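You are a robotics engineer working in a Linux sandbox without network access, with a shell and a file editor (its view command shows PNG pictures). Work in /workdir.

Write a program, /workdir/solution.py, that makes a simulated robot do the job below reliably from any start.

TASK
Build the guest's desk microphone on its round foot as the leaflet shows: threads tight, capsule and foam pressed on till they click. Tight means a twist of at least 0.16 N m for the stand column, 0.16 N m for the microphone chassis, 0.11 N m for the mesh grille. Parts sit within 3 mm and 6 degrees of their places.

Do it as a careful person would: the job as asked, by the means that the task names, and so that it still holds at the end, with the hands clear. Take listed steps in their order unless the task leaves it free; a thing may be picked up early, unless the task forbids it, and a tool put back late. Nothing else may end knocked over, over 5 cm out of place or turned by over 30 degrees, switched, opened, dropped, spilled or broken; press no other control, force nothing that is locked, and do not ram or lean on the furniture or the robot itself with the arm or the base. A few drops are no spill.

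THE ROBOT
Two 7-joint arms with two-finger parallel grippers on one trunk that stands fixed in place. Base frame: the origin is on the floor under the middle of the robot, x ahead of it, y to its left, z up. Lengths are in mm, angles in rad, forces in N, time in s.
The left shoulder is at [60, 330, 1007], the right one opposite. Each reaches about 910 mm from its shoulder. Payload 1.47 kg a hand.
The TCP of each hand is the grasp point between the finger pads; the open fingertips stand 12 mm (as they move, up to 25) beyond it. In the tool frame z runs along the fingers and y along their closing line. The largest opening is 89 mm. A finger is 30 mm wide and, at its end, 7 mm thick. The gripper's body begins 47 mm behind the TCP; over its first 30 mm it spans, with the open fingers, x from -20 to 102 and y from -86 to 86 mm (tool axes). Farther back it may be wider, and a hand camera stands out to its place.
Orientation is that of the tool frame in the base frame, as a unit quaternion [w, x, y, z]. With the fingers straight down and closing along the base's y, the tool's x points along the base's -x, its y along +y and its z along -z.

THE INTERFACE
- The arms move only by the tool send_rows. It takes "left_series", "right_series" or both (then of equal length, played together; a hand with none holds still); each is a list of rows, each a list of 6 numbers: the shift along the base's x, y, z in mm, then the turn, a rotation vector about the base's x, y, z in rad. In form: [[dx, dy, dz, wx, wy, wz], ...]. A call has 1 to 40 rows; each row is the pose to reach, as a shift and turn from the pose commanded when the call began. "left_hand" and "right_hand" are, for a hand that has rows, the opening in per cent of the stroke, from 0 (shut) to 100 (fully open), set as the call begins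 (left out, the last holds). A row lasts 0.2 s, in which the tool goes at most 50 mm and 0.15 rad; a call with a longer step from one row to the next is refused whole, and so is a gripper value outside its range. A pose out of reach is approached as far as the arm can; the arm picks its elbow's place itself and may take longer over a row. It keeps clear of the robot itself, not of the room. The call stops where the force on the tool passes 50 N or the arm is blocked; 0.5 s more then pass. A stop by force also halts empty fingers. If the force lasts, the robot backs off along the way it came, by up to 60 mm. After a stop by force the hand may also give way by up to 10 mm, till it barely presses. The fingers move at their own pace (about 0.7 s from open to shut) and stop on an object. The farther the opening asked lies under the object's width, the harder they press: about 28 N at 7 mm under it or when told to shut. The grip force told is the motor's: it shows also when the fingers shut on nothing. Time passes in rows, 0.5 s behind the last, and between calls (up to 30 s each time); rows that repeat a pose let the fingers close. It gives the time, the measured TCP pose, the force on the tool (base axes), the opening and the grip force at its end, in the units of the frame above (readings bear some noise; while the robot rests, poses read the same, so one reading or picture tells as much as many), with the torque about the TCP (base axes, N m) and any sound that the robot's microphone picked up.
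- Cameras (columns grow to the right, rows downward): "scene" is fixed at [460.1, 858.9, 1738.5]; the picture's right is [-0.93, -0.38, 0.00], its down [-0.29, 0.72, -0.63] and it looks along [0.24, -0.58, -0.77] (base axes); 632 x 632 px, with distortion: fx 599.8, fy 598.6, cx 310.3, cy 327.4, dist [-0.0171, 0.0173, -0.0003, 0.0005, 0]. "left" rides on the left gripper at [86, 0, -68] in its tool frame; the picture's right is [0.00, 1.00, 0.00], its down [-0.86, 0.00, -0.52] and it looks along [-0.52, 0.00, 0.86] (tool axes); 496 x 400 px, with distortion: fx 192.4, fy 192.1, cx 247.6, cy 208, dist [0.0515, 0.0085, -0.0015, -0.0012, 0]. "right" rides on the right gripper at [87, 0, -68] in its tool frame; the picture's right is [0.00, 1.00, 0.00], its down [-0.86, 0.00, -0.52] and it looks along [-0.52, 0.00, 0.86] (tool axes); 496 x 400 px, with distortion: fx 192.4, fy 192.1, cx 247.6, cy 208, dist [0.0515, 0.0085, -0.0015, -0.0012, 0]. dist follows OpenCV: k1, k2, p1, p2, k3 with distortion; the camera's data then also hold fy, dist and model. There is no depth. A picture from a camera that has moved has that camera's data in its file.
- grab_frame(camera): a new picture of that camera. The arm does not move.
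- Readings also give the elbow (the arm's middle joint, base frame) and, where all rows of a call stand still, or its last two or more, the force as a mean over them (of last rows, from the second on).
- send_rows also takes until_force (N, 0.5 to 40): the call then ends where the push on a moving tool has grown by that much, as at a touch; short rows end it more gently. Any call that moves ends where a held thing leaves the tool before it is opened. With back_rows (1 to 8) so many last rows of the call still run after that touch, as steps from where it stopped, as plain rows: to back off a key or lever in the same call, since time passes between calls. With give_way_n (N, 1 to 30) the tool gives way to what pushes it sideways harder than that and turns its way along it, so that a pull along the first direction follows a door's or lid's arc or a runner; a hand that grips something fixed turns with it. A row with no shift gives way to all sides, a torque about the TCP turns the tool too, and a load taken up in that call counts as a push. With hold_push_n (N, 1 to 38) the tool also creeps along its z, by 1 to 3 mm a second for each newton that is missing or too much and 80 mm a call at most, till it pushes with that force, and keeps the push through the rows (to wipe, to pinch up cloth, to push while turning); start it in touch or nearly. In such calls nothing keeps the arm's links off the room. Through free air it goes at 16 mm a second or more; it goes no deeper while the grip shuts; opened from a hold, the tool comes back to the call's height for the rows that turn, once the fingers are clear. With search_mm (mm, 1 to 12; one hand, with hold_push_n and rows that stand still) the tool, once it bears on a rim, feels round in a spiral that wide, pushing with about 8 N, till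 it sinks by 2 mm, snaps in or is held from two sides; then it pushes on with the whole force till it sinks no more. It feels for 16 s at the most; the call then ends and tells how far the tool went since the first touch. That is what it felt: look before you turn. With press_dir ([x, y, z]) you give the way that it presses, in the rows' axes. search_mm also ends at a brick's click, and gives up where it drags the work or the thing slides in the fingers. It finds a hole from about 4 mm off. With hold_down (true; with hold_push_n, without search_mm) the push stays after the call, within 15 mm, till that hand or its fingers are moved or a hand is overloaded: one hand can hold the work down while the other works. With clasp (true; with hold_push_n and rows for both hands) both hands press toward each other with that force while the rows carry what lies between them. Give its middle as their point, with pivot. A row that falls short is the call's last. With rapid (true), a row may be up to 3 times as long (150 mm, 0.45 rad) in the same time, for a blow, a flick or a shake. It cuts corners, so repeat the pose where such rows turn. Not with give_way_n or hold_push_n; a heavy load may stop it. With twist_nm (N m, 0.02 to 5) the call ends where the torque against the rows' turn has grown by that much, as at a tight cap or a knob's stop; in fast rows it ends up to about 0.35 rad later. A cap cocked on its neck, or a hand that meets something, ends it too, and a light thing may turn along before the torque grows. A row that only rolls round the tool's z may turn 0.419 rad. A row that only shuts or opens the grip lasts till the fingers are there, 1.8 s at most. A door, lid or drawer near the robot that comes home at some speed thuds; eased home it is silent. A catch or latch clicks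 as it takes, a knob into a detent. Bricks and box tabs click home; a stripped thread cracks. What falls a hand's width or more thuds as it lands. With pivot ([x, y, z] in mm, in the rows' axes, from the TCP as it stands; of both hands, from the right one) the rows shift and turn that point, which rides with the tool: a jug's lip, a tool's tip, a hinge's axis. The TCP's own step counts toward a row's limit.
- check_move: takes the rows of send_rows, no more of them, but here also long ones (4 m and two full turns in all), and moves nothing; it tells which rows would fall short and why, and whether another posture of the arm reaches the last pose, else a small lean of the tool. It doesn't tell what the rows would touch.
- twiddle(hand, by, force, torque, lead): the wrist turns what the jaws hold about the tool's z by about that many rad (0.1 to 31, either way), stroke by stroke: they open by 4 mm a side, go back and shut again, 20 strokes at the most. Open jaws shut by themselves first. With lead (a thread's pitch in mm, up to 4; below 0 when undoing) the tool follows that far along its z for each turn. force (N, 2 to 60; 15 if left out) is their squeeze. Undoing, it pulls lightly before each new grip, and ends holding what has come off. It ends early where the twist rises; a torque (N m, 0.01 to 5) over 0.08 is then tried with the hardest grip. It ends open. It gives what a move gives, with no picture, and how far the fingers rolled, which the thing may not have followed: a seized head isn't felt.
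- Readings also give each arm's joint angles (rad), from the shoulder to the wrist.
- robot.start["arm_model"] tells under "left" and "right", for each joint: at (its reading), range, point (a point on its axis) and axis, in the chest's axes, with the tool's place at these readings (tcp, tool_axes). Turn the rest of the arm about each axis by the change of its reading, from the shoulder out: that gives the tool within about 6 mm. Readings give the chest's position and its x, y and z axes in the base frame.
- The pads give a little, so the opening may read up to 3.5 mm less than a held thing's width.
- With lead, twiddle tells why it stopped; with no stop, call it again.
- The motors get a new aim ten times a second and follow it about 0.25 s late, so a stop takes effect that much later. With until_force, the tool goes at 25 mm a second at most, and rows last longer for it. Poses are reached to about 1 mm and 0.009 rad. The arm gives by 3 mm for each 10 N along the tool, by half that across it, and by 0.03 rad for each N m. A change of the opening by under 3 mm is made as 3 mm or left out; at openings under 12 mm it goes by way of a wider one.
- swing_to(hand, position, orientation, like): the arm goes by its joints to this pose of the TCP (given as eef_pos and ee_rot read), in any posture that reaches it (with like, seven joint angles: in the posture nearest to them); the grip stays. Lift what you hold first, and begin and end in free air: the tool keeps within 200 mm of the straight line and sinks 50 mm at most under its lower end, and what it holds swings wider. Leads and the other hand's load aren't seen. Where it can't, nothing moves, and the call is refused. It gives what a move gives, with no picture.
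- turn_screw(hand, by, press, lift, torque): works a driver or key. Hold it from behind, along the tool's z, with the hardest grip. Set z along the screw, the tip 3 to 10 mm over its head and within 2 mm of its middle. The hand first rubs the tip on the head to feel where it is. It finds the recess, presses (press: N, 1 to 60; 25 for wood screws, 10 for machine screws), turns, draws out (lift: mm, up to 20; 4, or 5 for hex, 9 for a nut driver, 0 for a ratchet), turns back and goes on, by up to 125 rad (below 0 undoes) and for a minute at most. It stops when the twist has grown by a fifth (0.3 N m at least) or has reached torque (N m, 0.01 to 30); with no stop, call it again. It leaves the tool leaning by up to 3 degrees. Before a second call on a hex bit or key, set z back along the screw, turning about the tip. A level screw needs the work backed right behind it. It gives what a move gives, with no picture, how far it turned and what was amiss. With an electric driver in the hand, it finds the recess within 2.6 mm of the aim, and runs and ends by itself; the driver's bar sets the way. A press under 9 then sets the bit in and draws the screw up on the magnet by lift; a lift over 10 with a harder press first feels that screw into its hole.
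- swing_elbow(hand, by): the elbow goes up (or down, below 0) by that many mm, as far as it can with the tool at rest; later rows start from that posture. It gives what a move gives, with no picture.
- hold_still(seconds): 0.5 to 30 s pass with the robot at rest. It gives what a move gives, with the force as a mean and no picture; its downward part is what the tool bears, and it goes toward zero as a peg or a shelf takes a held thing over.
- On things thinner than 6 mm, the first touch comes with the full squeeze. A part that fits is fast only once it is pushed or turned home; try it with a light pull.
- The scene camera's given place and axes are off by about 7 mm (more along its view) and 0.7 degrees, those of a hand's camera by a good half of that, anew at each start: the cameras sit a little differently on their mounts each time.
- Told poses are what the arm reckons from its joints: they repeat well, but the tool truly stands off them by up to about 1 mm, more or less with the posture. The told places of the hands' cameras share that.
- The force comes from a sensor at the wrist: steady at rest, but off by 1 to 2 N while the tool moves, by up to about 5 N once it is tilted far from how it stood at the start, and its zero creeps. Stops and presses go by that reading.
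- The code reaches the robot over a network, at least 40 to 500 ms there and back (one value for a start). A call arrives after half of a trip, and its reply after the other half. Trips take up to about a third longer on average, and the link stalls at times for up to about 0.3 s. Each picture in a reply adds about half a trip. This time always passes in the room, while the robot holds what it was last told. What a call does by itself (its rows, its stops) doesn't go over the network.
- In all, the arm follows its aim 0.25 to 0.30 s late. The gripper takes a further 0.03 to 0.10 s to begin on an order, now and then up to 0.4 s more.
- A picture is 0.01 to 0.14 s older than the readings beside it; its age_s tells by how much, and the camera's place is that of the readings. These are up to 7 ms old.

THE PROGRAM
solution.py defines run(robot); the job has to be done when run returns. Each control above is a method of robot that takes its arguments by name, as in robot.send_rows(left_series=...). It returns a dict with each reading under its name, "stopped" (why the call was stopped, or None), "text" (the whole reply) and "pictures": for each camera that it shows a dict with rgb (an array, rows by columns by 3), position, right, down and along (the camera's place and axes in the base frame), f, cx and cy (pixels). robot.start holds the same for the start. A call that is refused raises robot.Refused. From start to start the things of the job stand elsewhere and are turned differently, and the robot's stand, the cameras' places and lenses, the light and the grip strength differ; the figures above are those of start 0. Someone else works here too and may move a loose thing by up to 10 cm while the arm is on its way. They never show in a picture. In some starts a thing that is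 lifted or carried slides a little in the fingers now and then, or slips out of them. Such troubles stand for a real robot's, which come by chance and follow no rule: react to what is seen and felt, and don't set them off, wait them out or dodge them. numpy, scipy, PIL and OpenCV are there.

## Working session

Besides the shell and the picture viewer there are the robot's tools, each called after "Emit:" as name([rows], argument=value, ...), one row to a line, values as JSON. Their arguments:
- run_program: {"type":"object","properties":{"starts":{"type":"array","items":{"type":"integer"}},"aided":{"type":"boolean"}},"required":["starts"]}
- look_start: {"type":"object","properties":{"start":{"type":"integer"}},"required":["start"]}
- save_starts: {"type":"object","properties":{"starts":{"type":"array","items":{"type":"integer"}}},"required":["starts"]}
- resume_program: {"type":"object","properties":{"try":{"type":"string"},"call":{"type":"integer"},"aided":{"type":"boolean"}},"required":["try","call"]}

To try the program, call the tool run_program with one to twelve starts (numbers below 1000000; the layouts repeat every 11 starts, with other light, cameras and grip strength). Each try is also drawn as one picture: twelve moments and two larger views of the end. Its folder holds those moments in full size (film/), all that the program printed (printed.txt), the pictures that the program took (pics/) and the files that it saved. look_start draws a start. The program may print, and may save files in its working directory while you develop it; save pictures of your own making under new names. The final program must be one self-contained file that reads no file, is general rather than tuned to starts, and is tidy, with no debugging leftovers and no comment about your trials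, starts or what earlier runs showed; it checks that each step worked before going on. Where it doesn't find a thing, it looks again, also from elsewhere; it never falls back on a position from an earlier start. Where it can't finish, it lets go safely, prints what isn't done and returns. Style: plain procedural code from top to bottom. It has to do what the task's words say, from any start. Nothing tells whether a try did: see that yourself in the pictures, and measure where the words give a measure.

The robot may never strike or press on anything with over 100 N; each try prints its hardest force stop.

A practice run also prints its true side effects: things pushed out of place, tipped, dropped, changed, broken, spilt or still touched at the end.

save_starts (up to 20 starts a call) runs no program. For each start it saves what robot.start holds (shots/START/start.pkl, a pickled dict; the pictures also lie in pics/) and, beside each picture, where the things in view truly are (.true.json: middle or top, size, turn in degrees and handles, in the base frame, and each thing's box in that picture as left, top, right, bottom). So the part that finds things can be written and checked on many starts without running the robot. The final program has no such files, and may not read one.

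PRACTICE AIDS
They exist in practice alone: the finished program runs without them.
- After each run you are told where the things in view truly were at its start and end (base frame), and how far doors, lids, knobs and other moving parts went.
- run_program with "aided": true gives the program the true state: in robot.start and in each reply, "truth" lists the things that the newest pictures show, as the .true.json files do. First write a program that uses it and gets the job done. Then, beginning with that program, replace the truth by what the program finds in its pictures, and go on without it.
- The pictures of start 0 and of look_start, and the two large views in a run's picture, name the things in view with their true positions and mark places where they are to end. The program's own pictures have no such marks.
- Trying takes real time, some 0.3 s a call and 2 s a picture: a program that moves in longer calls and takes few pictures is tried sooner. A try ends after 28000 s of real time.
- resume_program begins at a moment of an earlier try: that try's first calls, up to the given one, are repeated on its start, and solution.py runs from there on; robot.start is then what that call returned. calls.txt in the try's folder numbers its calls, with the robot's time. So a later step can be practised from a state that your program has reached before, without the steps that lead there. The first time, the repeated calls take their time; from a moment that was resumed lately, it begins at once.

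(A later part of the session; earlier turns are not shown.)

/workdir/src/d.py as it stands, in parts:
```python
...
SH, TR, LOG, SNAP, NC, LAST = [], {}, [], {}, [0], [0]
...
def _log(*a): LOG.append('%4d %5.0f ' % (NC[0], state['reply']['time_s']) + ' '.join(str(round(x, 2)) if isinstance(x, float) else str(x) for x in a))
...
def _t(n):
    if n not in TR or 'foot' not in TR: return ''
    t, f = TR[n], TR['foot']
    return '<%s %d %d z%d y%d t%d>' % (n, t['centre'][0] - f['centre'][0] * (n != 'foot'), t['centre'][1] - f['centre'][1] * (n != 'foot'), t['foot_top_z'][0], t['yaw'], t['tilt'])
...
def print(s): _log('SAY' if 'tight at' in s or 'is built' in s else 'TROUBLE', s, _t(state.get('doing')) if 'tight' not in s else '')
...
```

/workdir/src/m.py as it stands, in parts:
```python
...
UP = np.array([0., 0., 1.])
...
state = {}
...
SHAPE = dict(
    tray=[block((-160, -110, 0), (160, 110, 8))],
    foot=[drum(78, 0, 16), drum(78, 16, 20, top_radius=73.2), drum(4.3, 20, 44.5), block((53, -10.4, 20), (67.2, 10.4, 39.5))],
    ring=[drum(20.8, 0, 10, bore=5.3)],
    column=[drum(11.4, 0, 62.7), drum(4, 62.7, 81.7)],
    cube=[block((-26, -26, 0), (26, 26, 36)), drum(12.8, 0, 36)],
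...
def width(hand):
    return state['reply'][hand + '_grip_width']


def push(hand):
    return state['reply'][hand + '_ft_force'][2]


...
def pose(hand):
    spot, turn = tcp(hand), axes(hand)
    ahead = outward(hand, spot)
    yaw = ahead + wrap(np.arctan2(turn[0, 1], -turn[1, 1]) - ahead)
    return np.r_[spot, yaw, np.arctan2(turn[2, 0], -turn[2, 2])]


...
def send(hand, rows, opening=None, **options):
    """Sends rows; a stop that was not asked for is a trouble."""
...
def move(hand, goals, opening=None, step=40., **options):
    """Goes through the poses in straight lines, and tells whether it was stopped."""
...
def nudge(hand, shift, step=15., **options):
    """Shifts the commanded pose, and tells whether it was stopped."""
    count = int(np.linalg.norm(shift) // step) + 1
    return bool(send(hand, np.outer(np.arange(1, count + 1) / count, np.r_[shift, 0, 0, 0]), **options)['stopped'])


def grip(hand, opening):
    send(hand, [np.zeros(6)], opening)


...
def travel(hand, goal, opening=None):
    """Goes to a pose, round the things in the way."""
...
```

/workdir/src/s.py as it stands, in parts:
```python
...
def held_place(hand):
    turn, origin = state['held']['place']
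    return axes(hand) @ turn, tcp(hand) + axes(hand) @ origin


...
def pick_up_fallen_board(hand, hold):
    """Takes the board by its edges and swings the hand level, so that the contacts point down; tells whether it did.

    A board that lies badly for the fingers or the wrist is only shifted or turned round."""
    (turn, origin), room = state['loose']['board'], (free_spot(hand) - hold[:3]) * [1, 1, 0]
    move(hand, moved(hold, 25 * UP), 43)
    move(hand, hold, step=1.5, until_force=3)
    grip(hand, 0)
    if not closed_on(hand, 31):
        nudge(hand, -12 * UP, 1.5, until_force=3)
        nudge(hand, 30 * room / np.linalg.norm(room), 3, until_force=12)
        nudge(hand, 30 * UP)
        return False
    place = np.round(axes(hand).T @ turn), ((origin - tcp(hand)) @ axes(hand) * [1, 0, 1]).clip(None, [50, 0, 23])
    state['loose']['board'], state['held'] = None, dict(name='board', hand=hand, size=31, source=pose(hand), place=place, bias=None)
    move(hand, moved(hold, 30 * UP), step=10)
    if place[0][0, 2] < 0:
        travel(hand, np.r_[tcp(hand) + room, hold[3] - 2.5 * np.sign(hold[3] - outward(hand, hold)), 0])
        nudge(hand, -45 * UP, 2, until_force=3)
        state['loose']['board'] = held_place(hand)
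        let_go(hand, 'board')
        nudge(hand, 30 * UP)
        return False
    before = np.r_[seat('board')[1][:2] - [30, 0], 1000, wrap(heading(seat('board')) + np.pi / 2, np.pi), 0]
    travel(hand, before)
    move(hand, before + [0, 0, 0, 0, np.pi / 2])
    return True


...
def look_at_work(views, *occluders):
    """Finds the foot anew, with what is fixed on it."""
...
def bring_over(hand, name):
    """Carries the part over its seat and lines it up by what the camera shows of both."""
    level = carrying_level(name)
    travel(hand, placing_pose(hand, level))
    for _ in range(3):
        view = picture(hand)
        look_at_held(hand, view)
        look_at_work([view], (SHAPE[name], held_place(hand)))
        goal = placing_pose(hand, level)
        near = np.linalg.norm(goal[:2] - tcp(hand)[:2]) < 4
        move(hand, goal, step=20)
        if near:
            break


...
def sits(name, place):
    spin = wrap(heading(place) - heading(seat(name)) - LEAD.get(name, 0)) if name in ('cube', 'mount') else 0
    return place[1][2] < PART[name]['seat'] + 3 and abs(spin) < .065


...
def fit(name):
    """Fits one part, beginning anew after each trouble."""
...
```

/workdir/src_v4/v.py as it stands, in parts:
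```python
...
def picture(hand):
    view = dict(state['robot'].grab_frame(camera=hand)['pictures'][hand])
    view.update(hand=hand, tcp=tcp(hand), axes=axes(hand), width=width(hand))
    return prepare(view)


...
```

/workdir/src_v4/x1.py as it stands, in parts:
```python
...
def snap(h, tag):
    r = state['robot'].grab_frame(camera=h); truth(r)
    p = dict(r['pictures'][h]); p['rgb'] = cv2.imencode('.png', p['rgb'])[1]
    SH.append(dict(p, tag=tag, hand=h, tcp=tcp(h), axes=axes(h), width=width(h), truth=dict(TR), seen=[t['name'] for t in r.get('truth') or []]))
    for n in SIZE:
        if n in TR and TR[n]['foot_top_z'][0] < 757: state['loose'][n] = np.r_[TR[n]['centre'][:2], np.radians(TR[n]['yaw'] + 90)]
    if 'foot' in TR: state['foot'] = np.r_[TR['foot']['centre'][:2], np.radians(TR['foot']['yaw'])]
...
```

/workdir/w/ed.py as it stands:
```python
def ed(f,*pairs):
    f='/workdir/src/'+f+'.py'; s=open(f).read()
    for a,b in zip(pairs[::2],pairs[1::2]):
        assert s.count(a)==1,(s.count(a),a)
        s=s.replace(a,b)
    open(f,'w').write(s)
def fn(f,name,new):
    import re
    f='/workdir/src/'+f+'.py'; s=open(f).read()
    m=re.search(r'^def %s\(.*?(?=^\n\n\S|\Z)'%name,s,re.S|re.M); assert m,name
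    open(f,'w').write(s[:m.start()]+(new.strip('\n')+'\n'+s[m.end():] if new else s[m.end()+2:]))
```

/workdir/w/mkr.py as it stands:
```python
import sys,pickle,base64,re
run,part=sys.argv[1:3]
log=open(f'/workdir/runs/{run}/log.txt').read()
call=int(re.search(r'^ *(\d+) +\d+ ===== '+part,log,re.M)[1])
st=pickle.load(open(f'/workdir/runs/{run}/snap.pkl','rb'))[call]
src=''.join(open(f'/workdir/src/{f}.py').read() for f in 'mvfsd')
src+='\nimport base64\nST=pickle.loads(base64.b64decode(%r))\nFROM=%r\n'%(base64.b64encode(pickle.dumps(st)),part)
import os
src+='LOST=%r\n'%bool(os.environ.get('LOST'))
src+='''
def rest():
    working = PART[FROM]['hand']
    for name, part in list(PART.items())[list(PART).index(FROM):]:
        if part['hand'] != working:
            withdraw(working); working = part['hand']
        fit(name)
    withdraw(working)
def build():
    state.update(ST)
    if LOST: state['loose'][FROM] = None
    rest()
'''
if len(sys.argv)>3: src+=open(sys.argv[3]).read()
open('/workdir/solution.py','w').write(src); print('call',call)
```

View /workdir/runs/029_start52/film.png

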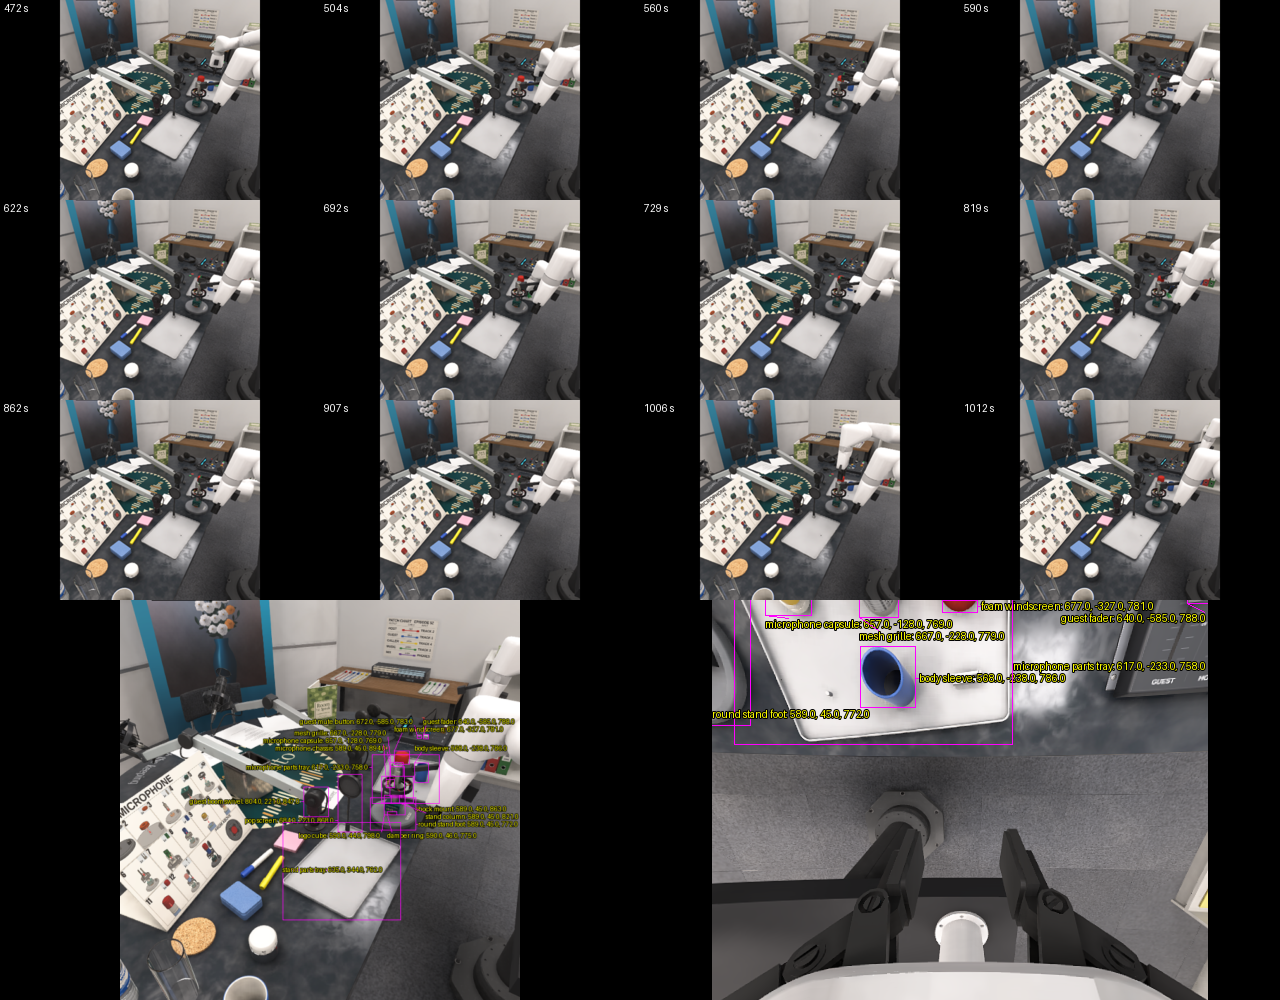

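```bash
cd /workdir; awk '($1>=112 && $1<=142) || $1>=340' runs/029_start52/log.txt | grep -v "find [fscg]" | grep -v overview| cut -c1-200
```

```text
 112   634    . fit_part/lower/nudge r 1 [577.4  46.8 978.3] F [ 2.6 -2.8 -3.5] 0.39 w 30.7 q [ 1.  -0.1  0.7] <board 6 3 z942 y89 t0>  
 112   635 lowered [ 1.6 -1.3 67.7] <board 6 3 z942 y89 t0> False
 112   635 TROUBLE The board: it does not go into its place. <board 6 3 z942 y89 t0>
 113   635    . fit/free_hand/nudge r 3 [577.4  46.7 989.4] F [ 2.7 -2.8 -3.4] 0.37 w 30.7 q [ 1.  -0.1  0.7] <board 6 3 z953 y89 t0>  
 114   636    . free_hand/travel/move r 19 [ 557.3 -139.9  829. ] F [ 0.5 -0.8 -1.4] -0.01 w 30.7 q [0.9 0.9 0.5] <board -35 -181 z801 y51 t74>  
 115   641    . fit/free_hand/move r 14 [ 557.3 -139.6  781.8] F [ 0.3 -0.8 -0.9] -0.01 w 30.7 q [1.  0.8 0.5] <board -35 -181 z754 y51 t74>  ['stopped in row 14 (right hand): the forc']
 116   645    . free_hand/let_go/grip r 1 [ 557.3 -139.6  781.8] F [ 0.7 -0.5 -1.7] -0.02 w 49.7 q [1.  0.8 0.5] <board -35 -181 z754 y51 t73>  
 117   646    . fit/free_hand/nudge r 5 [ 556.5 -139.4  841.8] F [ 0.3 -0.3 -1.7] -0.02 w 49.7 q [0.9 0.9 0.5] <board -35 -181 z754 y51 t73>  
 118   647    . withdraw/travel/move r 7 [ 431.1 -329.7 1000.3] F [ 0.7 -0.8 -1.6] 0.0 w 49.7 q [ 0.6  1.1 -0.5] <board -35 -181 z754 y51 t73>  
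 119   650    . find_again/unfold/move r 2 [ 430.2 -330.5 1059.5] F [ 0.3 -1.1 -1.5] -0.02 w 88.9 q [ 0.4  1.5 -0.4] <board -35 -181 z754 y51 t73>  
 120   651    . fit/find_again/unfold r 0 [ 500.  -369.8 1060.2] F [ 0.3 -1.4 -1.5] 0.03 w 88.9 q [ 0.4  1.  -0.4] <board -35 -181 z754 y51 t73>  
 128   660 find board [12, 13, 14, 15] 0.49 [ 0.5 -2.5 -0.4  0.8] 
 129   660    . approach/travel/move r 6 [ 556.7 -140.6  819.1] F [ 0.7 -0.9 -1.3] 0.03 w 49.7 q [ 0.8  0.5 -0.9] <board -35 -181 z754 y51 t73>  
 130   678 find board [16] 0.59 [ 0.3 -2.3 -0.3 -1. ] 
 131   678    . approach/travel/move r 10 [ 557.4 -140.2  809.6] F [ 0.4 -0.3 -1.8] -0.02 w 49.7 q [0.8 0.8 0.6] <board -35 -181 z754 y51 t73>  
 132   683 find board [16, 17] 0.62 [ 0.4 -2.3  0.1 -0.3] 
 133   683    . pick_up/pick_up_fallen_board/move r 1 [ 556.3 -141.   806.6] F [ 0.3 -0.2 -1.6] 0.0 w 42.9 q [0.8 0.7 0.6] <board -35 -181 z754 y51 t73>  
 134   688    . pick_up/pick_up_fallen_board/move r 17 [ 556.9 -139.8  782. ] F [ 0.2 -0.3 -1.5] -0.01 w 42.9 q [0.9 0.7 0.6] <board -35 -181 z754 y51 t73>  
 135   692    . pick_up/pick_up_fallen_board/grip r 1 [ 556.9 -139.8  782. ] F [ 0.2 -0.4 -1.4] 0.0 w 30.7 q [0.9 0.7 0.6] <board -35 -181 z754 y51 t74>  
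 136   693    . pick_up/pick_up_fallen_board/move r 3 [ 556.6 -140.1  811.3] F [-0.2 -0.1 -1.6] -0.02 w 30.7 q [0.8 0.8 0.6] <board -35 -182 z783 y51 t74>  
 137   694    . pick_up_fallen_board/travel/move r 16 [ 562.9   47.8 1000.4] F [ 0.3 -0.4 -1.4] -0.02 w 30.7 q [0.7 1.5 0.3] <board -35 4 z982 y90 t89>  
 138   698    . pick_up/pick_up_fallen_board/move r 12 [ 562.3   48.1 1000.1] F [ 2.7 -2.5 -3.4] 0.34 w 30.7 q [ 0.8 -0.1  0.8] <board -9 4 z964 y89 t0>  
 139   702    . bring_over/travel/move r 1 [575.5  49.  988.7] F [ 3.2 -2.5 -3.5] 0.32 w 30.7 q [ 0.8 -0.1  0.8] <board 4 5 z953 y89 t1>  
 140   702 held 18 [-35.    0.   17.3] [-0.2 -1.1  1.7  0.7]
 140   702 work [18] [592.3  48.  750. ] [ 3.3  3.   0.  -0.1]
 141   702    . fit_part/bring_over/move r 1 [575.   47.6 989.4] F [ 2.5 -2.2 -3.7] 0.29 w 30.7 q [ 0.8 -0.1  0.8] <board 4 4 z953 y89 t1>  
 142   704    . fit_part/lower/move r 3 [575.5  47.9 976.4] F [ 2.7 -2.3 -3.5] 0.3 w 30.7 q [ 0.9 -0.1  0.9] <board 4 4 z941 y89 t1>  
 340   971    . pick_up/pick_up_fallen_board/move r 3 [ 551.9 -137.7  809.5] F [ 0.6  0.2 -0.8] -0.04 w 31.2 q [0.8 0.8 0.6] <board -42 -177 z782 y51 t77>  
 341   972    . pick_up_fallen_board/travel/move r 16 [ 563.    47.7 1000. ] F [ 0.5 -0.3 -1. ] 0.0 w 31.2 q [0.7 1.6 0.3] <board -37 4 z981 y90 t90>  
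 342   976    . pick_up/pick_up_fallen_board/move r 12 [ 562.    48.5 1000.7] F [ 2.6 -1.9 -3. ] 0.26 w 30.7 q [ 0.8 -0.1  0.9] <board -9 4 z963 y89 t0>  
 343   980    . bring_over/travel/move r 1 [574.7  48.3 989.6] F [ 2.6 -1.9 -2.9] 0.27 w 30.7 q [ 0.8 -0.1  0.9] <board 4 4 z951 y89 t1>  
 344   980 held 36 [-36.    0.   17.7] [-0.6 -0.9  2.6  0.5]
 344   980 work [36] [590.1  42.7 750. ] [ 1.1 -2.3  0.  -0.1]
 345   980    . fit_part/bring_over/move r 1 [572.8  42.9 989.8] F [ 2.3 -2.2 -2.8] 0.3 w 30.7 q [ 0.8 -0.1  0.9] <board 2 -1 z952 y89 t0>  
 346   982 held 37 [-36.    0.   17.7] [-0.5 -1.4  1.9  0.1]
 346   982 work [37] [590.3  42.8 750. ] [ 1.3 -2.2  0.  -0.1]
 347   982    . fit_part/bring_over/move r 1 [572.7  42.6 989.9] F [ 2.6 -2.1 -3.5] 0.29 w 30.7 q [ 0.8 -0.2  0.9] <board 1 -1 z952 y89 t1>  
 348   983    . fit_part/lower/move r 3 [572.   43.4 977.8] F [ 2.5 -2.3 -3.1] 0.33 w 30.7 q [ 0.8 -0.2  0.9] <board 1 -1 z940 y89 t1>  
 349   985    . lower/settle/nudge r 1 [572.5  42.2 978. ] F [ 2.7 -2.  -3. ] 0.29 w 30.7 q [ 0.8 -0.2  0.9] <board 1 -2 z940 y89 t1>  
 350   986    . lower/settle/nudge r 1 [573.4  42.7 977.8] F [ 2.6 -2.4 -2.9] 0.34 w 30.7 q [ 0.8 -0.2  0.9] <board 2 -1 z940 y89 t1>  
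 351   986    . lower/settle/nudge r 1 [573.4  42.7 977.8] F [ 2.5 -2.4 -3. ] 0.34 w 30.7 q [ 0.8 -0.2  0.9] <board 2 -1 z940 y89 t1>  
 352   987    . fit_part/lower/nudge r 8 [572.6  43.2 970.9] F [ 2.7 -1.7 -2.9] 0.3 w 30.7 q [ 0.8 -0.2  0.9] <board 1 -1 z933 y89 t1>  ['stopped in row 4 (right hand): the force']
 353   989 held 38 [-36.    0.   17.7] [ 0.2 -0.9  1.8  0.5]
 354   989    . fit_part/lower/nudge r 1 [573.1  42.  975.7] F [ 2.6 -2.1 -3.3] 0.29 w 30.7 q [ 0.8 -0.2  0.9] <board 2 -2 z937 y89 t1>  
 355   990    . lower/settle/nudge r 1 [572.5  43.1 975.3] F [ 2.6 -2.2 -3. ] 0.3 w 30.7 q [ 0.8 -0.2  0.9] <board 1 -1 z937 y89 t1>  
 356   991    . fit_part/lower/nudge r 8 [572.3  43.  960.6] F [ 2.4 -1.9 -3.1] 0.29 w 30.7 q [ 0.8 -0.2  0.9] <board 1 -1 z922 y89 t1>  ['stopped in row 6 (right hand): the force']
 356   992 lowered [-0.6  0.2 48.5] <board 1 -1 z922 y89 t1> False
 357   992    . fit_part/let_go/grip r 1 [572.4  43.  960.5] F [ 2.6 -2.2 -3. ] 0.29 w 49.7 q [ 0.8 -0.2  0.9] <board 0 1 z876 y89 t1>  
 358   994    . fit/fit_part/nudge r 1 [573.   42.5 974.1] F [ 2.4 -2.2 -2.8] 0.29 w 49.7 q [ 0.8 -0.2  0.9] <board 0 1 z876 y89 t1>  
 359   994    . fit_part/look_at_seat/move r 12 [590.3  43.6 979.3] F [ 0.6 -0.6 -0.8] -0.01 w 49.7 q [0.6 1.5 0.3] <board 0 1 z876 y89 t1>  
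 360   998 work [39] [589.8  43.3 750. ] [ 0.8 -1.7  0.  -0.2]
 360   998 seated 39 [ 3.8 -0.  34.8] <board 0 1 z876 y89 t1> False
 360   998 TROUBLE The board: it is not seen in its seat. <board 0 1 z876 y89 t1>
 361   998    . fit/free_hand/nudge r 4 [ 590.1   43.5 1029.4] F [ 0.4 -0.1 -0.5] 0.0 w 49.7 q [0.6 1.7 0.4] <board 0 1 z876 y89 t1>  
 362  1000    . find_again/travel/move r 3 [590.1  43.3 999.4] F [ 0.1 -0.1 -0.6] -0.01 w 49.7 q [0.7 1.6 0.7] <board 0 1 z876 y89 t1>  
 363  1001    . find_again/look_at_seat/move r 3 [ 590.1   43.4 1005.1] F [-0.1 -0.1 -0.5] -0.02 w 49.7 q [0.6 1.6 0.4] <board 0 1 z876 y89 t1>  
 364  1002 work [40] [589.5  43.4 750. ] [ 0.5 -1.6  0.  -0.2]
 364  1002 seated 40 [ 2.9 -0.  34.6] <board 0 1 z876 y89 t1> False
 365  1002    . fit_part/let_go/grip r 1 [ 590.1   43.2 1004.8] F [ 0.3 -0.1 -0.5] -0.01 w 49.7 q [0.6 1.6 0.4] <board 0 1 z876 y89 t1>  
 366  1004    . fit/fit_part/nudge r 1 [ 590.1   43.2 1004.9] F [ 0.2 -0.1 -0.5] -0.01 w 49.7 q [0.6 1.6 0.4] <board 0 1 z876 y89 t1>  
 367  1005    . fit_part/look_at_seat/move r 1 [ 588.6   43.6 1009.2] F [ 0.5 -0.1 -0.6] -0.01 w 49.7 q [0.6 1.6 0.4] <board 0 1 z876 y89 t1>  
 368  1006 work [41] [589.7  43.8 750. ] [ 0.7 -1.2  0.  -0.2]
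 368  1006 seated 41 [ 2.1  0.  39.9] <board 0 1 z876 y89 t1> False
 368  1006 NOTE <board 0 1 z876 y89 t1>
 368  1006 SAY The microphone is built. <board 0 1 z876 y89 t1>
 369  1006    . free_hand/nudge l 3 [ 430.6  329.6 1030.7] F [0.  0.3 0.8] -0.04 w 13.5 q [ 0.3  1.1 -0.2] <board 0 1 z876 y89 t1>  
 370  1007    . withdraw/travel/move l 1 [430.5 329.7 999.5] F [-0.2  0.5  0.8] -0.02 w 13.5 q [ 0.3  1.  -0.2] <board 0 1 z876 y89 t1>  
 371  1008    . free_hand/nudge r 2 [ 589.    42.9 1030.2] F [-0.1 -0.3 -0.2] -0.01 w 49.7 q [0.6 1.7 0.4] <board 0 1 z876 y89 t1>  
 372  1009    . withdraw/travel/move r 11 [ 429.4 -329.5 1000.2] F [ 0.4 -0.4 -1. ] -0.01 w 49.7 q [-0.7  1.2  0.6] <board 0 1 z876 y89 t1>  
 372  1012 end <foot 589 45 z750 y-92 t0> <ring 1 1 z770 y-33 t0> <column 0 0 z780 y-138 t0> <cube 1 -1 z780 y-90 t0> <mount 0 0 z842 y-91 t0> <chassis 0 0 z850 y-91 t0> <board 0 1 z876 y89 t1> <sleev
```

```bash
cd /workdir; for p in ring column cube mount chassis board sleeve capsule grille foam; do echo -n "$p: "; cat runs/02[4-7]_*/log.txt | grep "seated" | grep "<$p" | sed 's/.*seated [0-9]* \[ *\([-0-9.]*\) *\([-0-9.]*\) *\([-0-9.]*\).*/\1/' | sort -n | tr '\n' ' ' | cut -c1-250; echo; done; cat runs/02[4-7]_*/log.txt | grep "seated" | grep "<board" | cut -c1-90
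```

```text
ring: -0.7 -0.4 -0.4 -0.4 -0.3 -0.3 -0.3 -0.2 -0.2 -0.2 -0.2 -0.1 -0. 0.2 0.3 0.3 

column: -0.8 -0.8 -0.6 -0.5 -0.5 -0.5 -0.4 -0.3 -0.3 -0.2 -0.1 -0. 0.1 0.2 0.2 0.6 

cube: -3.1 -1.6 -1.3 -1.3 -1.2 -1.2 -1.1 -1.1 -1. -0.9 -0.7 -0.7 -0.5 -0.4 -0.3 -0. 

mount: -3. -1.4 -1.2 -1.2 -1.2 -1.1 -1. -1. -0.9 -0.8 -0.8 -0.7 -0.7 -0.6 -0.6 0.2 

chassis: -1.6 -1.4 -0.2 0. 0.1 0.1 0.2 0.3 0.3 0.5 0.5 0.6 0.6 0.7 0.7 

board: -1.4 -0.9 -0.6 -0.5 -0.3 -0.3 -0.3 -0.1 -0. 0.2 0.4 0.6 0.7 0.8 

sleeve: -1.7 -1.5 0. 0.1 0.3 0.5 0.5 0.5 0.6 0.6 0.6 0.7 0.7 0.9 

capsule: -1.2 -0.8 0.1 0.3 0.3 0.4 0.5 0.5 0.5 0.5 0.6 0.8 0.9 1.3 

grille: -2.3 -2. -1.9 -1.4 -1.3 -1.2 -1. -1. -0.6 -0.4 -0.3 -0.3 -0.3 -0.1 

foam: -1.3 -1.2 -0.1 0.6 0.7 0.7 0.7 0.8 0.9 1.1 1.4 1.5  405   610 seated 61 None <foam -129 -438 z-13 y-161 t89> False  411   688 seated 62 None <foam -232 -159 z0 y124 t0> False  418   627 seated 66 None <foam -129 -438 z-13 y-161 t89> False  424   707 

 279   471 seated 43 [ 0.4  0.  27.9] <board 1 0 z876 y-90 t0> False
 277   519 seated 45 [-0.1 -0.  28.3] <board 0 1 z876 y-89 t0> False
 275   426 seated 42 [-0.9  0.  39.4] <board 1 0 z876 y-92 t0> False
 271   424 seated 42 [ 0.2 -0.  33.6] <board 0 0 z876 y-90 t0> False
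 278   479 seated 43 [-0.6  0.  35.6] <board 0 0 z876 y-88 t1> False
 281   440 seated 43 [ 0.6 -0.  44. ] <board 0 0 z876 y-89 t0> False
 282   503 seated 46 [-1.4  0.  40.5] <board 0 0 z876 y-90 t0> False
 269   530 seated 42 [-0.3 -0.  23.3] <board 0 1 z876 y-90 t0> False
 279   464 seated 44 [ 0.7 -0.  35.4] <board 0 0 z876 y-90 t0> False
 277   506 seated 43 [-0.5  0.  39.9] <board 0 0 z876 y-91 t0> False
 315   514 seated 52 [ 0.8  0.  40.7] <board 0 0 z876 y-91 t0> False
 285   553 seated 51 [-0.3 -0.  29.5] <board 0 1 z876 y-90 t0> False
 277   488 seated 43 [-0.3  0.  34.1] <board 1 -1 z876 y-89 t0> False
 272   449 seated 43 [-0.  0. 37.] <board 1 -1 z876 y-82 t0> False
```

```bash
cd /workdir; cat > w/e1.py <<'E'
from ed import *
ed('s',"""    travel(hand, before)
    move(hand, before""","""    travel(hand, before)
    look_at_work([picture(hand)], (SHAPE['board'], held_place(hand)))
    move(hand, before""",
'''lines it up by what the camera shows of both."""''','''lines it up by what the camera shows of both. A level hand sees too little."""''',
"""    for _ in range(3):
        view = picture(hand)
        look_at_held""","""    for _ in range(3 if pose(hand)[4] < 1 else 0):
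        view = picture(hand)
        look_at_held""",
"PART[name]['seat'] + 3 and","PART[name]['seat'] + (8 if name == 'board' else 3) and")
E
cd w; python3 e1.py; cd ..; cat > w/x9.py <<'E'
_free = free_spot
def free_spot(hand):
    turn, origin = state['trays'][hand]
    return origin + turn @ [-50, -5, 0] + [0, 0, 0]
def rest():
    h = 'right'
    nudge(h, 60 * UP)
    fit('board'); _log('NOTE', _t('board'))
E
python3 - <<'E'
import pickle,numpy as np
st=pickle.load(open('/workdir/runs/027_start52/snap.pkl','rb'))[278]
t,o=st['trays']['right']
for n,p in st['loose'].items():
    if p: print(n,((p[1]-o)@t).round())
print(((np.array([556,-138,0])-o)@t).round())
E
```

```text
screen [-449.  106.    3.]
foam [98. 46.  4.]
sleeve [ -3. -54.   4.]
capsule [-102.   48.    4.]
board [ 97. -55.   4.]
grille [-2. 46.  4.]
[-105.  -54. -750.]
```

```bash
cd /workdir; sed -i 's/\[-50, -5, 0\]/[-112, -8, 0]/' w/x9.py; LOST=1 python3 w/mkr.py 027_start52 board w/x9.py
```

```text
call 278
```

Emit:
resume_program(try="027_start52", call=287, aided=true)

```text
start 52: the program ran to its end; ended at 1038 s after 261 calls; force stops 1, the hardest at 50 N; side effects: none; picture: runs/030_start52/film.png
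truly, at the start (base frame, mm): damper ring middle [570.0, 240.0, 759.0], turned -95.0 degrees; logo cube middle [589.0, 449.0, 772.0], turned -95.0 degrees; shock mount middle [680.0, 400.0, 775.0], turned -95.0 degrees; preamp board middle [576.0, -337.0, 781.0], turned -85.0 degrees; body sleeve middle [565.0, -238.0, 786.0], turned -85.0 degrees; pop screen middle [684.0, 222.0, 868.0], turned -95.0 degrees; stand column middle [579.0, 344.0, 795.0], turned -95.0 degrees; microphone chassis middle [556.0, -138.0, 798.0], turned -85.0 degrees; microphone capsule middle [656.0, -129.0, 769.0], turned -85.0 degrees; mesh grille middle [665.0, -229.0, 779.0], turned -85.0 degrees; foam windscreen middle [674.0, -328.0, 781.0], turned -85.0 degrees; microphone parts tray middle [615.0, -233.0, 758.0], turned -85.0 degrees; round stand foot middle [670.0, 50.0, 772.0], turned -90.0 degrees; host boom swivel middle [814.0, -137.0, 847.0], turned to -0.0 degrees (shut 0.0, open 40.0)
truly, at the end (base frame, mm): damper ring middle [652.0, 32.0, 775.0], turned 3.0 degrees; logo cube middle [652.0, 30.0, 798.0], turned -55.0 degrees; shock mount middle [652.0, 31.0, 863.0], turned -38.0 degrees; preamp board middle [575.0, -69.0, 761.0], turned -175.0 degrees; body sleeve middle [568.0, -238.0, 786.0], turned -84.0 degrees; pop screen middle [684.0, 223.0, 868.0], turned -95.0 degrees; stand column middle [651.0, 31.0, 821.0], turned -102.0 degrees; microphone chassis middle [651.0, 31.0, 894.0], turned -42.0 degrees; microphone capsule middle [657.0, -128.0, 769.0], turned -84.0 degrees; mesh grille middle [667.0, -228.0, 779.0], turned -84.0 degrees; foam windscreen middle [677.0, -327.0, 781.0], turned -84.0 degrees; stand parts tray middle [635.0, 344.0, 762.0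], turned -95.0 degrees; microphone parts tray middle [617.0, -233.0, 758.0], turned -84.0 degrees; guest fader middle [640.0, -585.0, 788.0], slid to 60.0 (shut 0.0, open 60.0); guest mute button middle [672.0, -585.0, 783.0], slid to -0.0 (shut 0.0, open 2.0); guest boom swivel middle [804.0, 221.0, 847.0], turned to -0.0 degrees (shut 0.0, open 40.0)
truly, parts that move: host boom swivel turns from 0 (shut) to 40 (open) degrees: -0 at the start, -0 to -0 on the way, -0 at the end; guest mute button slides from 0 (shut) to 2 (open) mm: -0 at the start, -0 to -0 on the way, -0 at the end; guest boom swivel turns from 0 (shut) to 40 (open) degrees: -0 at the start, -0 to -0 on the way, -0 at the end; guest gain knob turns from 0 (shut) to 270 (open) degrees: 135 at the start, 135 to 135 on the way, 135 at the end; guest fader slides from 0 (shut) to 60 (open) mm: 60 at the start, 60 to 60 on the way, 60 at the end; host fader slides from 0 (shut) to 60 (open) mm: 60 at the start, 60 to 60 on the way, 60 at the end
```

```bash
cd /workdir; awk '$1>=21 && $1<=75' runs/030_start52/log.txt | grep -v "find [fscg]" | grep -v overview| cut -c1-200; grep -E "TROUBLE|NOTE" runs/030_start52/log.txt
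```

```text
  21   521    . pick_up_fallen_board/travel/move r 26 [ 601.1 -126.2  805.9] F [ 0.2 -0.5 -0.9] -0.01 w 31.2 q [ 0.4  0.9 -2.4] <board 8 -166 z783 y51 t89>  
  22   527    . pick_up/pick_up_fallen_board/nudge r 23 [ 601.  -126.1  777.8] F [ 0.4 -0.6 -0.3] -0.03 w 31.2 q [ 0.5  0.8 -2.4] <board 8 -166 z755 y51 t89>  ['stopped in row 17 (right hand): the for
  23   531    . pick_up_fallen_board/let_go/grip r 1 [ 601.  -126.2  777.8] F [ 0.5 -0.6 -0.7] -0.03 w 49.9 q [ 0.5  0.8 -2.4] <board 8 -166 z754 y51 t90>  
  24   532    . pick_up/pick_up_fallen_board/nudge r 3 [ 600.9 -126.1  808. ] F [ 0.3 -0.4 -0.8] -0.03 w 49.9 q [ 0.5  0.9 -2.4] <board 8 -166 z754 y51 t90>  
  25   533    . approach/travel/move r 25 [ 553.8 -138.4  826.5] F [ 0.4 -0.5 -0.8] -0.01 w 49.9 q [0.9 1.1 0.5] <board 8 -166 z754 y51 t90>  
  26   539 find board [6] 0.45 [ 0.1 -2.6  0.6  0.2] 
  27   539    . approach/travel/move r 2 [ 602.2 -127.2  801.5] F [ 0.2 -0.8 -0.9] -0.02 w 49.9 q [0.9 1.1 0.5] <board 8 -166 z754 y51 t90>  
  28   541 find board [6, 7] 0.32 [ 0.2 -2.7  0.9 -0. ] 
  29   541    . pick_up/pick_up_fallen_board/move r 1 [ 603.7 -129.   798.1] F [ 0.3 -0.9 -0.5] -0.02 w 42.9 q [0.9 1.1 0.5] <board 8 -166 z754 y51 t90>  
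  30   545    . pick_up/pick_up_fallen_board/move r 17 [ 603.9 -128.8  777.6] F [ 0.1 -0.6  0. ] -0.02 w 43.2 q [1.  1.1 0.5] <board 8 -166 z754 y51 t90>  ['stopped in row 16 (right hand): the forc']
  31   549    . pick_up/pick_up_fallen_board/grip r 1 [ 604.5 -129.8  780.1] F [-0.3 -1.4  3.7] -0.03 w 0.0 q [1.  1.1 0.5] <board 8 -166 z754 y51 t90>  
  32   550    . pick_up/pick_up_fallen_board/nudge r 9 [ 604.2 -129.4  780.4] F [ 0.4 -1.3  0.6] -0.02 w 0.0 q [1.  1.1 0.5] <board 8 -166 z754 y51 t90>  ['stopped in row 2 (right hand): the force']
  33   551    . pick_up/pick_up_fallen_board/nudge r 11 [ 598.4 -124.9  780.6] F [ 0.5 -0.6  0. ] -0.02 w 0.0 q [1.  1.1 0.5] <board 8 -166 z754 y51 t90>  ['stopped in row 3 (right hand): the held thi
  34   552    . pick_up/pick_up_fallen_board/nudge r 3 [ 597.9 -124.5  810.1] F [ 0.1 -0.7 -0.6] -0.01 w 0.0 q [0.9 1.1 0.5] <board 8 -166 z754 y51 t90>  
  35   554    . approach/travel/move r 2 [ 555.9 -141.6  825.8] F [ 0.5 -0.6 -1. ] -0.02 w 49.9 q [0.9 1.1 0.5] <board 8 -166 z754 y51 t90>  
  36   555 find board [8] 0.46 [ 1.9 -2.2 -2.8 -3.3] BAD
  37   555    . approach/travel/move r 2 [ 603.7 -128.6  800.5] F [ 0.1 -0.5 -0.8] -0.02 w 49.9 q [0.9 1.1 0.5] <board 8 -166 z754 y51 t90>  
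  38   557 find board [8, 9] 0.29 [ 0.3 -2.5  0.7 -0.3] 
  39   557    . pick_up/pick_up_fallen_board/move r 1 [ 603.2 -129.1  797.5] F [ 0.4 -0.8 -0.6] -0.02 w 43.2 q [0.9 1.1 0.5] <board 8 -166 z754 y51 t90>  
  40   560    . pick_up/pick_up_fallen_board/move r 17 [ 604.  -128.9  777.4] F [ 0.  -0.7 -0.3] -0.02 w 43.2 q [1.  1.1 0.5] <board 8 -166 z754 y51 t90>  ['stopped in row 16 (right hand): the forc']
  41   564    . pick_up/pick_up_fallen_board/grip r 1 [ 604.3 -129.2  780.2] F [-0.9 -2.   4.4] -0.04 w 0.0 q [1.  1.1 0.5] <board 13 -160 z754 y51 t90>  
  42   566    . pick_up/pick_up_fallen_board/nudge r 9 [ 604.4 -129.   780.4] F [ 0.1 -1.   0.2] -0.02 w 0.0 q [1.  1.1 0.5] <board 14 -159 z754 y51 t90>  ['stopped in row 2 (right hand): the force']
  43   567    . pick_up/pick_up_fallen_board/nudge r 11 [ 595.8 -122.1  780.4] F [ 1.2 -1.1  0.9] -0.02 w 0.0 q [1.  1.1 0.5] <board 13 -159 z754 y51 t90>  ['stopped in row 4 (right hand): the held th
  44   568    . pick_up/pick_up_fallen_board/nudge r 3 [ 596.2 -121.5  800.6] F [ 0.2 -0.4 -0.9] -0.04 w 0.0 q [0.9 1.1 0.5] <board 13 -159 z754 y51 t90>  ['stopped in row 3 (right hand): the held thi
  45   569    . approach/travel/move r 2 [ 555.2 -141.   825.6] F [ 0.7 -0.8 -0.8] -0.01 w 50.4 q [0.9 1.1 0.5] <board 13 -159 z754 y51 t90>  
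  46   570 find board [10] 0.49 [ 0.8 -3.8  1.7  0.2] BAD
  47   570    . approach/travel/move r 2 [ 603.7 -128.4  800.1] F [ 0.9 -0.5 -0.5] -0.03 w 50.4 q [0.9 1.1 0.5] <board 13 -159 z754 y51 t90>  
  48   573 find board [10, 11] 0.24 [ 0.9 -3.9  1.9 -0.2] BAD
  49   573    . pick_up/pick_up_fallen_board/move r 1 [ 609.  -123.2  799.4] F [ 0.5 -0.6 -0.5] -0.02 w 42.4 q [0.9 1.1 0.5] <board 13 -159 z754 y51 t90>  
  50   576    . pick_up/pick_up_fallen_board/move r 18 [ 609.4 -123.   777.3] F [ 0.4 -0.6 -0.3] -0.01 w 42.4 q [1.  1.1 0.5] <board 13 -159 z754 y51 t90>  ['stopped in row 18 (right hand): the forc']
  51   581    . pick_up/pick_up_fallen_board/grip r 1 [ 610.1 -123.   779.7] F [-0.4 -0.6  3.9] -0.01 w 0.0 q [1.  1.1 0.5] <board 13 -160 z754 y51 t90>  
  52   582    . pick_up/pick_up_fallen_board/nudge r 9 [ 610.  -123.1  779.8] F [ 0.2 -0.5  0.3] -0.03 w 0.0 q [1.  1.1 0.5] <board 13 -160 z754 y51 t90>  ['stopped in row 3 (right hand): the force']
  53   583    . pick_up/pick_up_fallen_board/nudge r 11 [ 602.7 -125.7  780.1] F [ 0.7 -0.6 -0.5] -0.03 w 0.0 q [1.  1.1 0.5] <board 13 -160 z754 y51 t90>  ['stopped in row 3 (right hand): the held th
  54   584    . pick_up/pick_up_fallen_board/nudge r 3 [ 602.5 -125.7  809.9] F [ 0.5 -0.8 -0.6] -0.02 w 0.0 q [0.9 1.1 0.5] <board 13 -160 z754 y51 t90>  
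  54   586 TROUBLE The board: it cannot be taken as it lies. <board 13 -160 z754 y51 t90>
  55   586    . fit/free_hand/grip r 1 [ 602.7 -125.9  809.9] F [ 0.4 -0.5 -0.6] -0.02 w 12.0 q [0.9 1.1 0.5] <board 13 -160 z754 y51 t90>  
  56   586    . fit/free_hand/nudge r 5 [ 602.2 -125.7  870.3] F [ 0.3 -0.4 -0.9] -0.01 w 12.0 q [0.9 1.2 0.5] <board 13 -160 z754 y51 t90>  
  57   588    . withdraw/travel/move r 8 [ 429.8 -330.   999.4] F [ 0.7 -1.3 -0.7] 0.01 w 12.0 q [ 0.6  1.1 -0.5] <board 13 -160 z754 y51 t90>  
  58   590    . find_again/unfold/move r 2 [ 430.3 -330.8 1060.5] F [-0.2 -0.8 -0.9] -0.03 w 88.9 q [ 0.4  1.5 -0.4] <board 13 -160 z754 y51 t90>  
  59   592    . fit/find_again/unfold r 0 [ 500.5 -369.8 1059.9] F [ 1.3 -0.7 -1.4] 0.02 w 88.9 q [ 0.4  1.  -0.4] <board 13 -160 z754 y51 t90>  
  67   601 find board [12, 13, 14, 15] 0.44 [-0.  -2.   0.7  0.4] 
  68   601    . approach/travel/move r 9 [610.3 -72.5 826.2] F [ 0.4 -0.5 -0.5] -0.02 w 49.9 q [0.9 1.2 0.6] <board 13 -160 z754 y51 t90>  
  69   618 find board [16] 0.58 [ 0.6 -1.9  0.7  0. ] 
  70   618    . approach/travel/move r 2 [ 607.3 -121.7  801.2] F [ 0.6 -0.7 -0.6] -0.02 w 49.9 q [0.9 1.1 0.5] <board 13 -160 z754 y51 t90>  
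  71   622 find board [16, 17] 0.37 [ 0.2 -2.   0.   0.4] 
  72   622    . pick_up/pick_up_fallen_board/move r 1 [ 609.9 -122.3  796.8] F [ 0.5 -0.8 -1.1] -0.01 w 42.9 q [0.9 1.1 0.5] <board 13 -160 z754 y51 t90>  
  73   627    . pick_up/pick_up_fallen_board/move r 17 [ 609.  -122.6  777.6] F [ 0.5 -0.7 -0.7] -0.03 w 42.9 q [0.9 1.1 0.5] <board 13 -160 z754 y51 t90>  ['stopped in row 15 (right hand): the forc']
  74   630    . pick_up/pick_up_fallen_board/grip r 1 [ 609.9 -122.4  780.4] F [-0.6 -1.9  2.4] -0.03 w 0.0 q [0.9 1.1 0.5] <board 13 -159 z754 y51 t90>  ['stops so far: 1, the hardest at 50 N', 'stop
  74   632 TROUBLE The board: stopped in row 1 (right hand): the force on the tool passed its limit at 50 N (the readings are from after the stop); the commanded pose is now the measured one. <board 1
  75   632    . fit/free_hand/grip r 1 [ 610.4 -122.   781.1] F [ 0.2 -1.7  3.1] -0.03 w 12.0 q [0.9 1.1 0.5] <board 13 -159 z754 y51 t90>  ['stops so far: 1, the hardest at 50 N']
  54   586 TROUBLE The board: it cannot be taken as it lies. <board 13 -160 z754 y51 t90>
  74   632 TROUBLE The board: stopped in row 1 (right hand): the force on the tool passed its limit at 50 N (the readings are from after the stop); the commanded pose is now the measured one. <board 13 -159 z754 y51 t90>
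 127   734 TROUBLE The board: it cannot be taken as it lies. <board 14 -159 z754 y51 t90>
 150   784 TROUBLE The board: it slipped out of the fingers. <board -17 -107 z750 y-175 t107>
 202   905 TROUBLE The board: it cannot be taken as it lies. <board -76 -100 z750 y-175 t110>
 255  1028 TROUBLE The board: it cannot be taken as it lies. <board -76 -100 z750 y-175 t110>
 257  1031 TROUBLE Stopped: the board could not be fitted. Not fitted: board, sleeve, capsule, grille, foam, screen. <board -76 -100 z750 y-175 t110>
```

```bash
cd /workdir
cat > w/x10.py <<'E'
def rest():
    h = 'right'
    base = pose(h)
    for preload, target in (3, 28.5), (10, 28.5), (10, 26), (20, 27), (20, 23):
        t = TR['board']
        move(h, np.r_[base[:2], 790, base[3], 0], 38)
        free = push(h)
        nudge(h, -16 * UP, 1.5, until_force=3)
        for _ in range(3):
            nudge(h, (push(h) - free - preload) / 3.3 * UP)
        grip(h, target)
        send(h, np.zeros((2, 6)))
        nudge(h, (preload / 3 + 6) * UP, 2)
        picture(h)
        _log('NOTE', preload, target, width(h), state['reply']['right_grasp_force'], _t('board'))
        nudge(h, -12 * UP, 1.5, until_force=3)
        grip(h, 38)
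E
LOST=1 python3 w/mkr.py 027_start52 board w/x10.py; sed -n 314,319p runs/030_start52/calls.txt | cut -c1-150
```

```text
call 278
314 541.4 s send_rows
315 541.5 s grab_frame
316 545.1 s send_rows
317 549.0 s send_rows
318 550.2 s send_rows
319 551.4 s send_rows
```

Emit:
resume_program(try="030_start52", call=316, aided=true)

```text
start 52: the program ran to its end; ended at 616 s after 59 calls; force stops 0; side effects: none; picture: runs/031_start52/film.png
truly, at the start (base frame, mm): damper ring middle [570.0, 240.0, 759.0], turned -95.0 degrees; logo cube middle [589.0, 449.0, 772.0], turned -95.0 degrees; shock mount middle [680.0, 400.0, 775.0], turned -95.0 degrees; preamp board middle [576.0, -337.0, 781.0], turned -85.0 degrees; body sleeve middle [565.0, -238.0, 786.0], turned -85.0 degrees; pop screen middle [684.0, 222.0, 868.0], turned -95.0 degrees; stand column middle [579.0, 344.0, 795.0], turned -95.0 degrees; microphone chassis middle [556.0, -138.0, 798.0], turned -85.0 degrees; microphone capsule middle [656.0, -129.0, 769.0], turned -85.0 degrees; mesh grille middle [665.0, -229.0, 779.0], turned -85.0 degrees; foam windscreen middle [674.0, -328.0, 781.0], turned -85.0 degrees; microphone parts tray middle [615.0, -233.0, 758.0], turned -85.0 degrees; round stand foot middle [670.0, 50.0, 772.0], turned -90.0 degrees; host boom swivel middle [814.0, -137.0, 847.0], turned to -0.0 degrees (shut 0.0, open 40.0)
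truly, at the end (base frame, mm): damper ring middle [590.0, 46.0, 775.0], turned -33.0 degrees; logo cube middle [590.0, 44.0, 798.0], turned -90.0 degrees; shock mount middle [589.0, 45.0, 863.0], turned -91.0 degrees; preamp board middle [594.0, -123.0, 755.0], turned 54.0 degrees; body sleeve middle [568.0, -238.0, 786.0], turned -84.0 degrees; pop screen middle [684.0, 223.0, 868.0], turned -95.0 degrees; stand column middle [589.0, 45.0, 821.0], turned -138.0 degrees; microphone chassis middle [589.0, 45.0, 894.0], turned -91.0 degrees; microphone capsule middle [657.0, -128.0, 769.0], turned -84.0 degrees; mesh grille middle [667.0, -228.0, 779.0], turned -84.0 degrees; foam windscreen middle [677.0, -327.0, 781.0], turned -84.0 degrees; stand parts tray middle [635.0, 344.0, 762.0], turned -95.0 degrees; microphone parts tray middle [618.0, -233.0, 758.0], turned -84.0 degrees; guest fader middle [640.0, -585.0, 788.0], slid to 60.0 (shut 0.0, open 60.0); round stand foot middle [589.0, 45.0, 772.0], turned -92.0 degrees; guest mute button middle [672.0, -585.0, 783.0], slid to -0.0 (shut 0.0, open 2.0)
truly, parts that move: host boom swivel turns from 0 (shut) to 40 (open) degrees: -0 at the start, -0 to -0 on the way, -0 at the end; guest mute button slides from 0 (shut) to 2 (open) mm: -0 at the start, -0 to -0 on the way, -0 at the end; guest boom swivel turns from 0 (shut) to 40 (open) degrees: -0 at the start, -0 to -0 on the way, -0 at the end; guest gain knob turns from 0 (shut) to 270 (open) degrees: 135 at the start, 135 to 135 on the way, 135 at the end; guest fader slides from 0 (shut) to 60 (open) mm: 60 at the start, 60 to 60 on the way, 60 at the end
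```

```bash
cd /workdir; cat runs/031_start52/log.txt | sed 's/ q \[[^]]*\]//' | cut -c1-150 | grep -E "NOTE|grip|stopped" 
```

```text
   2   546    . rest/nudge r 11 [ 603.5 -128.6  777.9] F [-0.2 -0.4 -0.5] -0.02 w 38.0 <board 8 -166 z754 y51 t90>  ['stopped in row 11 (right hand): 
   6   552    . rest/grip r 1 [ 603.7 -129.5  780.1] F [-2.4 -1.5  7.7] -0.04 w 28.9 <board 7 -168 z754 y51 t90>  
   9   555 NOTE 3 28.5 28.1 0.2 <board 7 -168 z754 y51 t90>
  10   555    . rest/nudge r 9 [ 603.6 -128.7  780.7] F [ 0.3 -0.9 -0.2] -0.02 w 28.1 <board 7 -168 z754 y51 t90>  ['stopped in row 5 (right hand): th
  11   557    . rest/grip r 1 [ 603.5 -128.8  780.7] F [ 0.3 -0.6 -1.1] -0.02 w 38.0 <board 7 -168 z754 y51 t90>  
  13   559    . rest/nudge r 11 [ 603.9 -129.3  777.7] F [ 0.2 -0.9 -0.6] -0.01 w 38.0 <board 7 -168 z754 y51 t90>  ['stopped in row 11 (right hand): 
  17   564    . rest/grip r 1 [ 605.  -128.4  778.3] F [0.8 0.3 6.7] -0.04 w 31.2 <board 7 -165 z754 y51 t89>  
  20   568 NOTE 10 28.5 31.2 8.5 <board 6 -165 z758 y51 t89>
  21   568    . rest/nudge r 9 [ 603.8 -129.1  778.3] F [ 0.2 -0.9 -0.3] -0.02 w 31.2 <board 6 -166 z754 y51 t89>  ['stopped in row 5 (right hand): th
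  22   570    . rest/grip r 1 [ 603.8 -129.1  778.3] F [ 0.1 -0.9 -0.7] -0.02 w 37.7 <board 6 -166 z754 y51 t90>  
  24   572    . rest/nudge r 11 [ 603.2 -128.8  777.8] F [ 0.1 -0.6 -0.4] -0.01 w 37.7 <board 6 -166 z754 y51 t90>  ['stopped in row 10 (right hand): 
  28   578    . rest/grip r 1 [ 604.4 -129.1  780.1] F [-3.  -1.8 13.1] 0.0 w 27.6 <board 6 -165 z754 y51 t90>  
  30   580    . rest/nudge r 5 [ 603.1 -128.6  780.9] F [ 0.4 -0.7 -0.8] -0.01 w 25.5 <board 7 -165 z754 y51 t90>  ['stopped in row 5 (right hand): th
  31   581 NOTE 10 26 25.5 0.5 <board 7 -165 z754 y51 t90>
  32   581    . rest/nudge r 9 [ 603.3 -128.6  780.6] F [ 0.3 -0.6 -0.3] -0.02 w 25.5 <board 7 -165 z754 y51 t90>  ['stopped in row 2 (right hand): th
  33   583    . rest/grip r 1 [ 603.2 -128.6  780.6] F [ 0.4 -0.6 -0.5] -0.02 w 37.7 <board 7 -165 z754 y51 t90>  
  35   585    . rest/nudge r 11 [ 603.5 -128.9  777.7] F [ 0.4 -0.6 -0.5] -0.02 w 37.7 <board 7 -165 z754 y51 t90>  ['stopped in row 10 (right hand): 
  39   590    . rest/grip r 1 [ 604.7 -127.3  778.3] F [-6.5  0.2 17.9] -0.06 w 29.1 <board 8 -164 z754 y51 t90>  
  41   592    . rest/nudge r 7 [ 603.7 -128.6  780.7] F [-0.2 -0.4  0.4] -0.01 w 26.8 <board 10 -162 z754 y51 t90>  ['stopped in row 7 (right hand): t
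  42   594 NOTE 20 27 26.8 0.0 <board 10 -162 z754 y51 t90>
  43   594    . rest/nudge r 9 [ 603.7 -128.6  780.7] F [ 0.2 -0.9 -0.2] -0.02 w 26.8 <board 10 -162 z754 y51 t90>  ['stopped in row 3 (right hand): t
  44   596    . rest/grip r 1 [ 603.7 -128.6  780.7] F [ 0.4 -0.8 -0.8] -0.01 w 38.0 <board 10 -162 z754 y51 t90>  
  46   598    . rest/nudge r 11 [ 603.7 -128.9  779.9] F [ 0.2 -0.9 -0.4] -0.02 w 38.0 <board 10 -162 z754 y51 t90>  ['stopped in row 9 (right hand): 
  50   603    . rest/grip r 1 [ 605.  -128.7  778.4] F [-7.8 -0.9 18.4] -0.01 w 25.2 <board 7 -164 z754 y42 t90>  
  52   605    . rest/nudge r 7 [ 603.7 -128.5  779.1] F [ 0.4 -0.3 -1. ] -0.02 w 22.1 <board 6 -164 z754 y44 t90>  ['stopped in row 7 (right hand): th
  53   607 NOTE 20 23 22.1 0.1 <board 6 -164 z754 y44 t90>
  54   607    . rest/nudge r 9 [ 603.5 -128.5  778.4] F [ 0.2 -0.5 -0.8] -0.03 w 22.1 <board 6 -164 z754 y44 t90>  ['stopped in row 3 (right hand): th
  55   608    . rest/grip r 1 [ 603.5 -128.5  778.4] F [ 0.3 -0.5 -1. ] -0.04 w 38.0 <board 5 -168 z754 y54 t90>  
```

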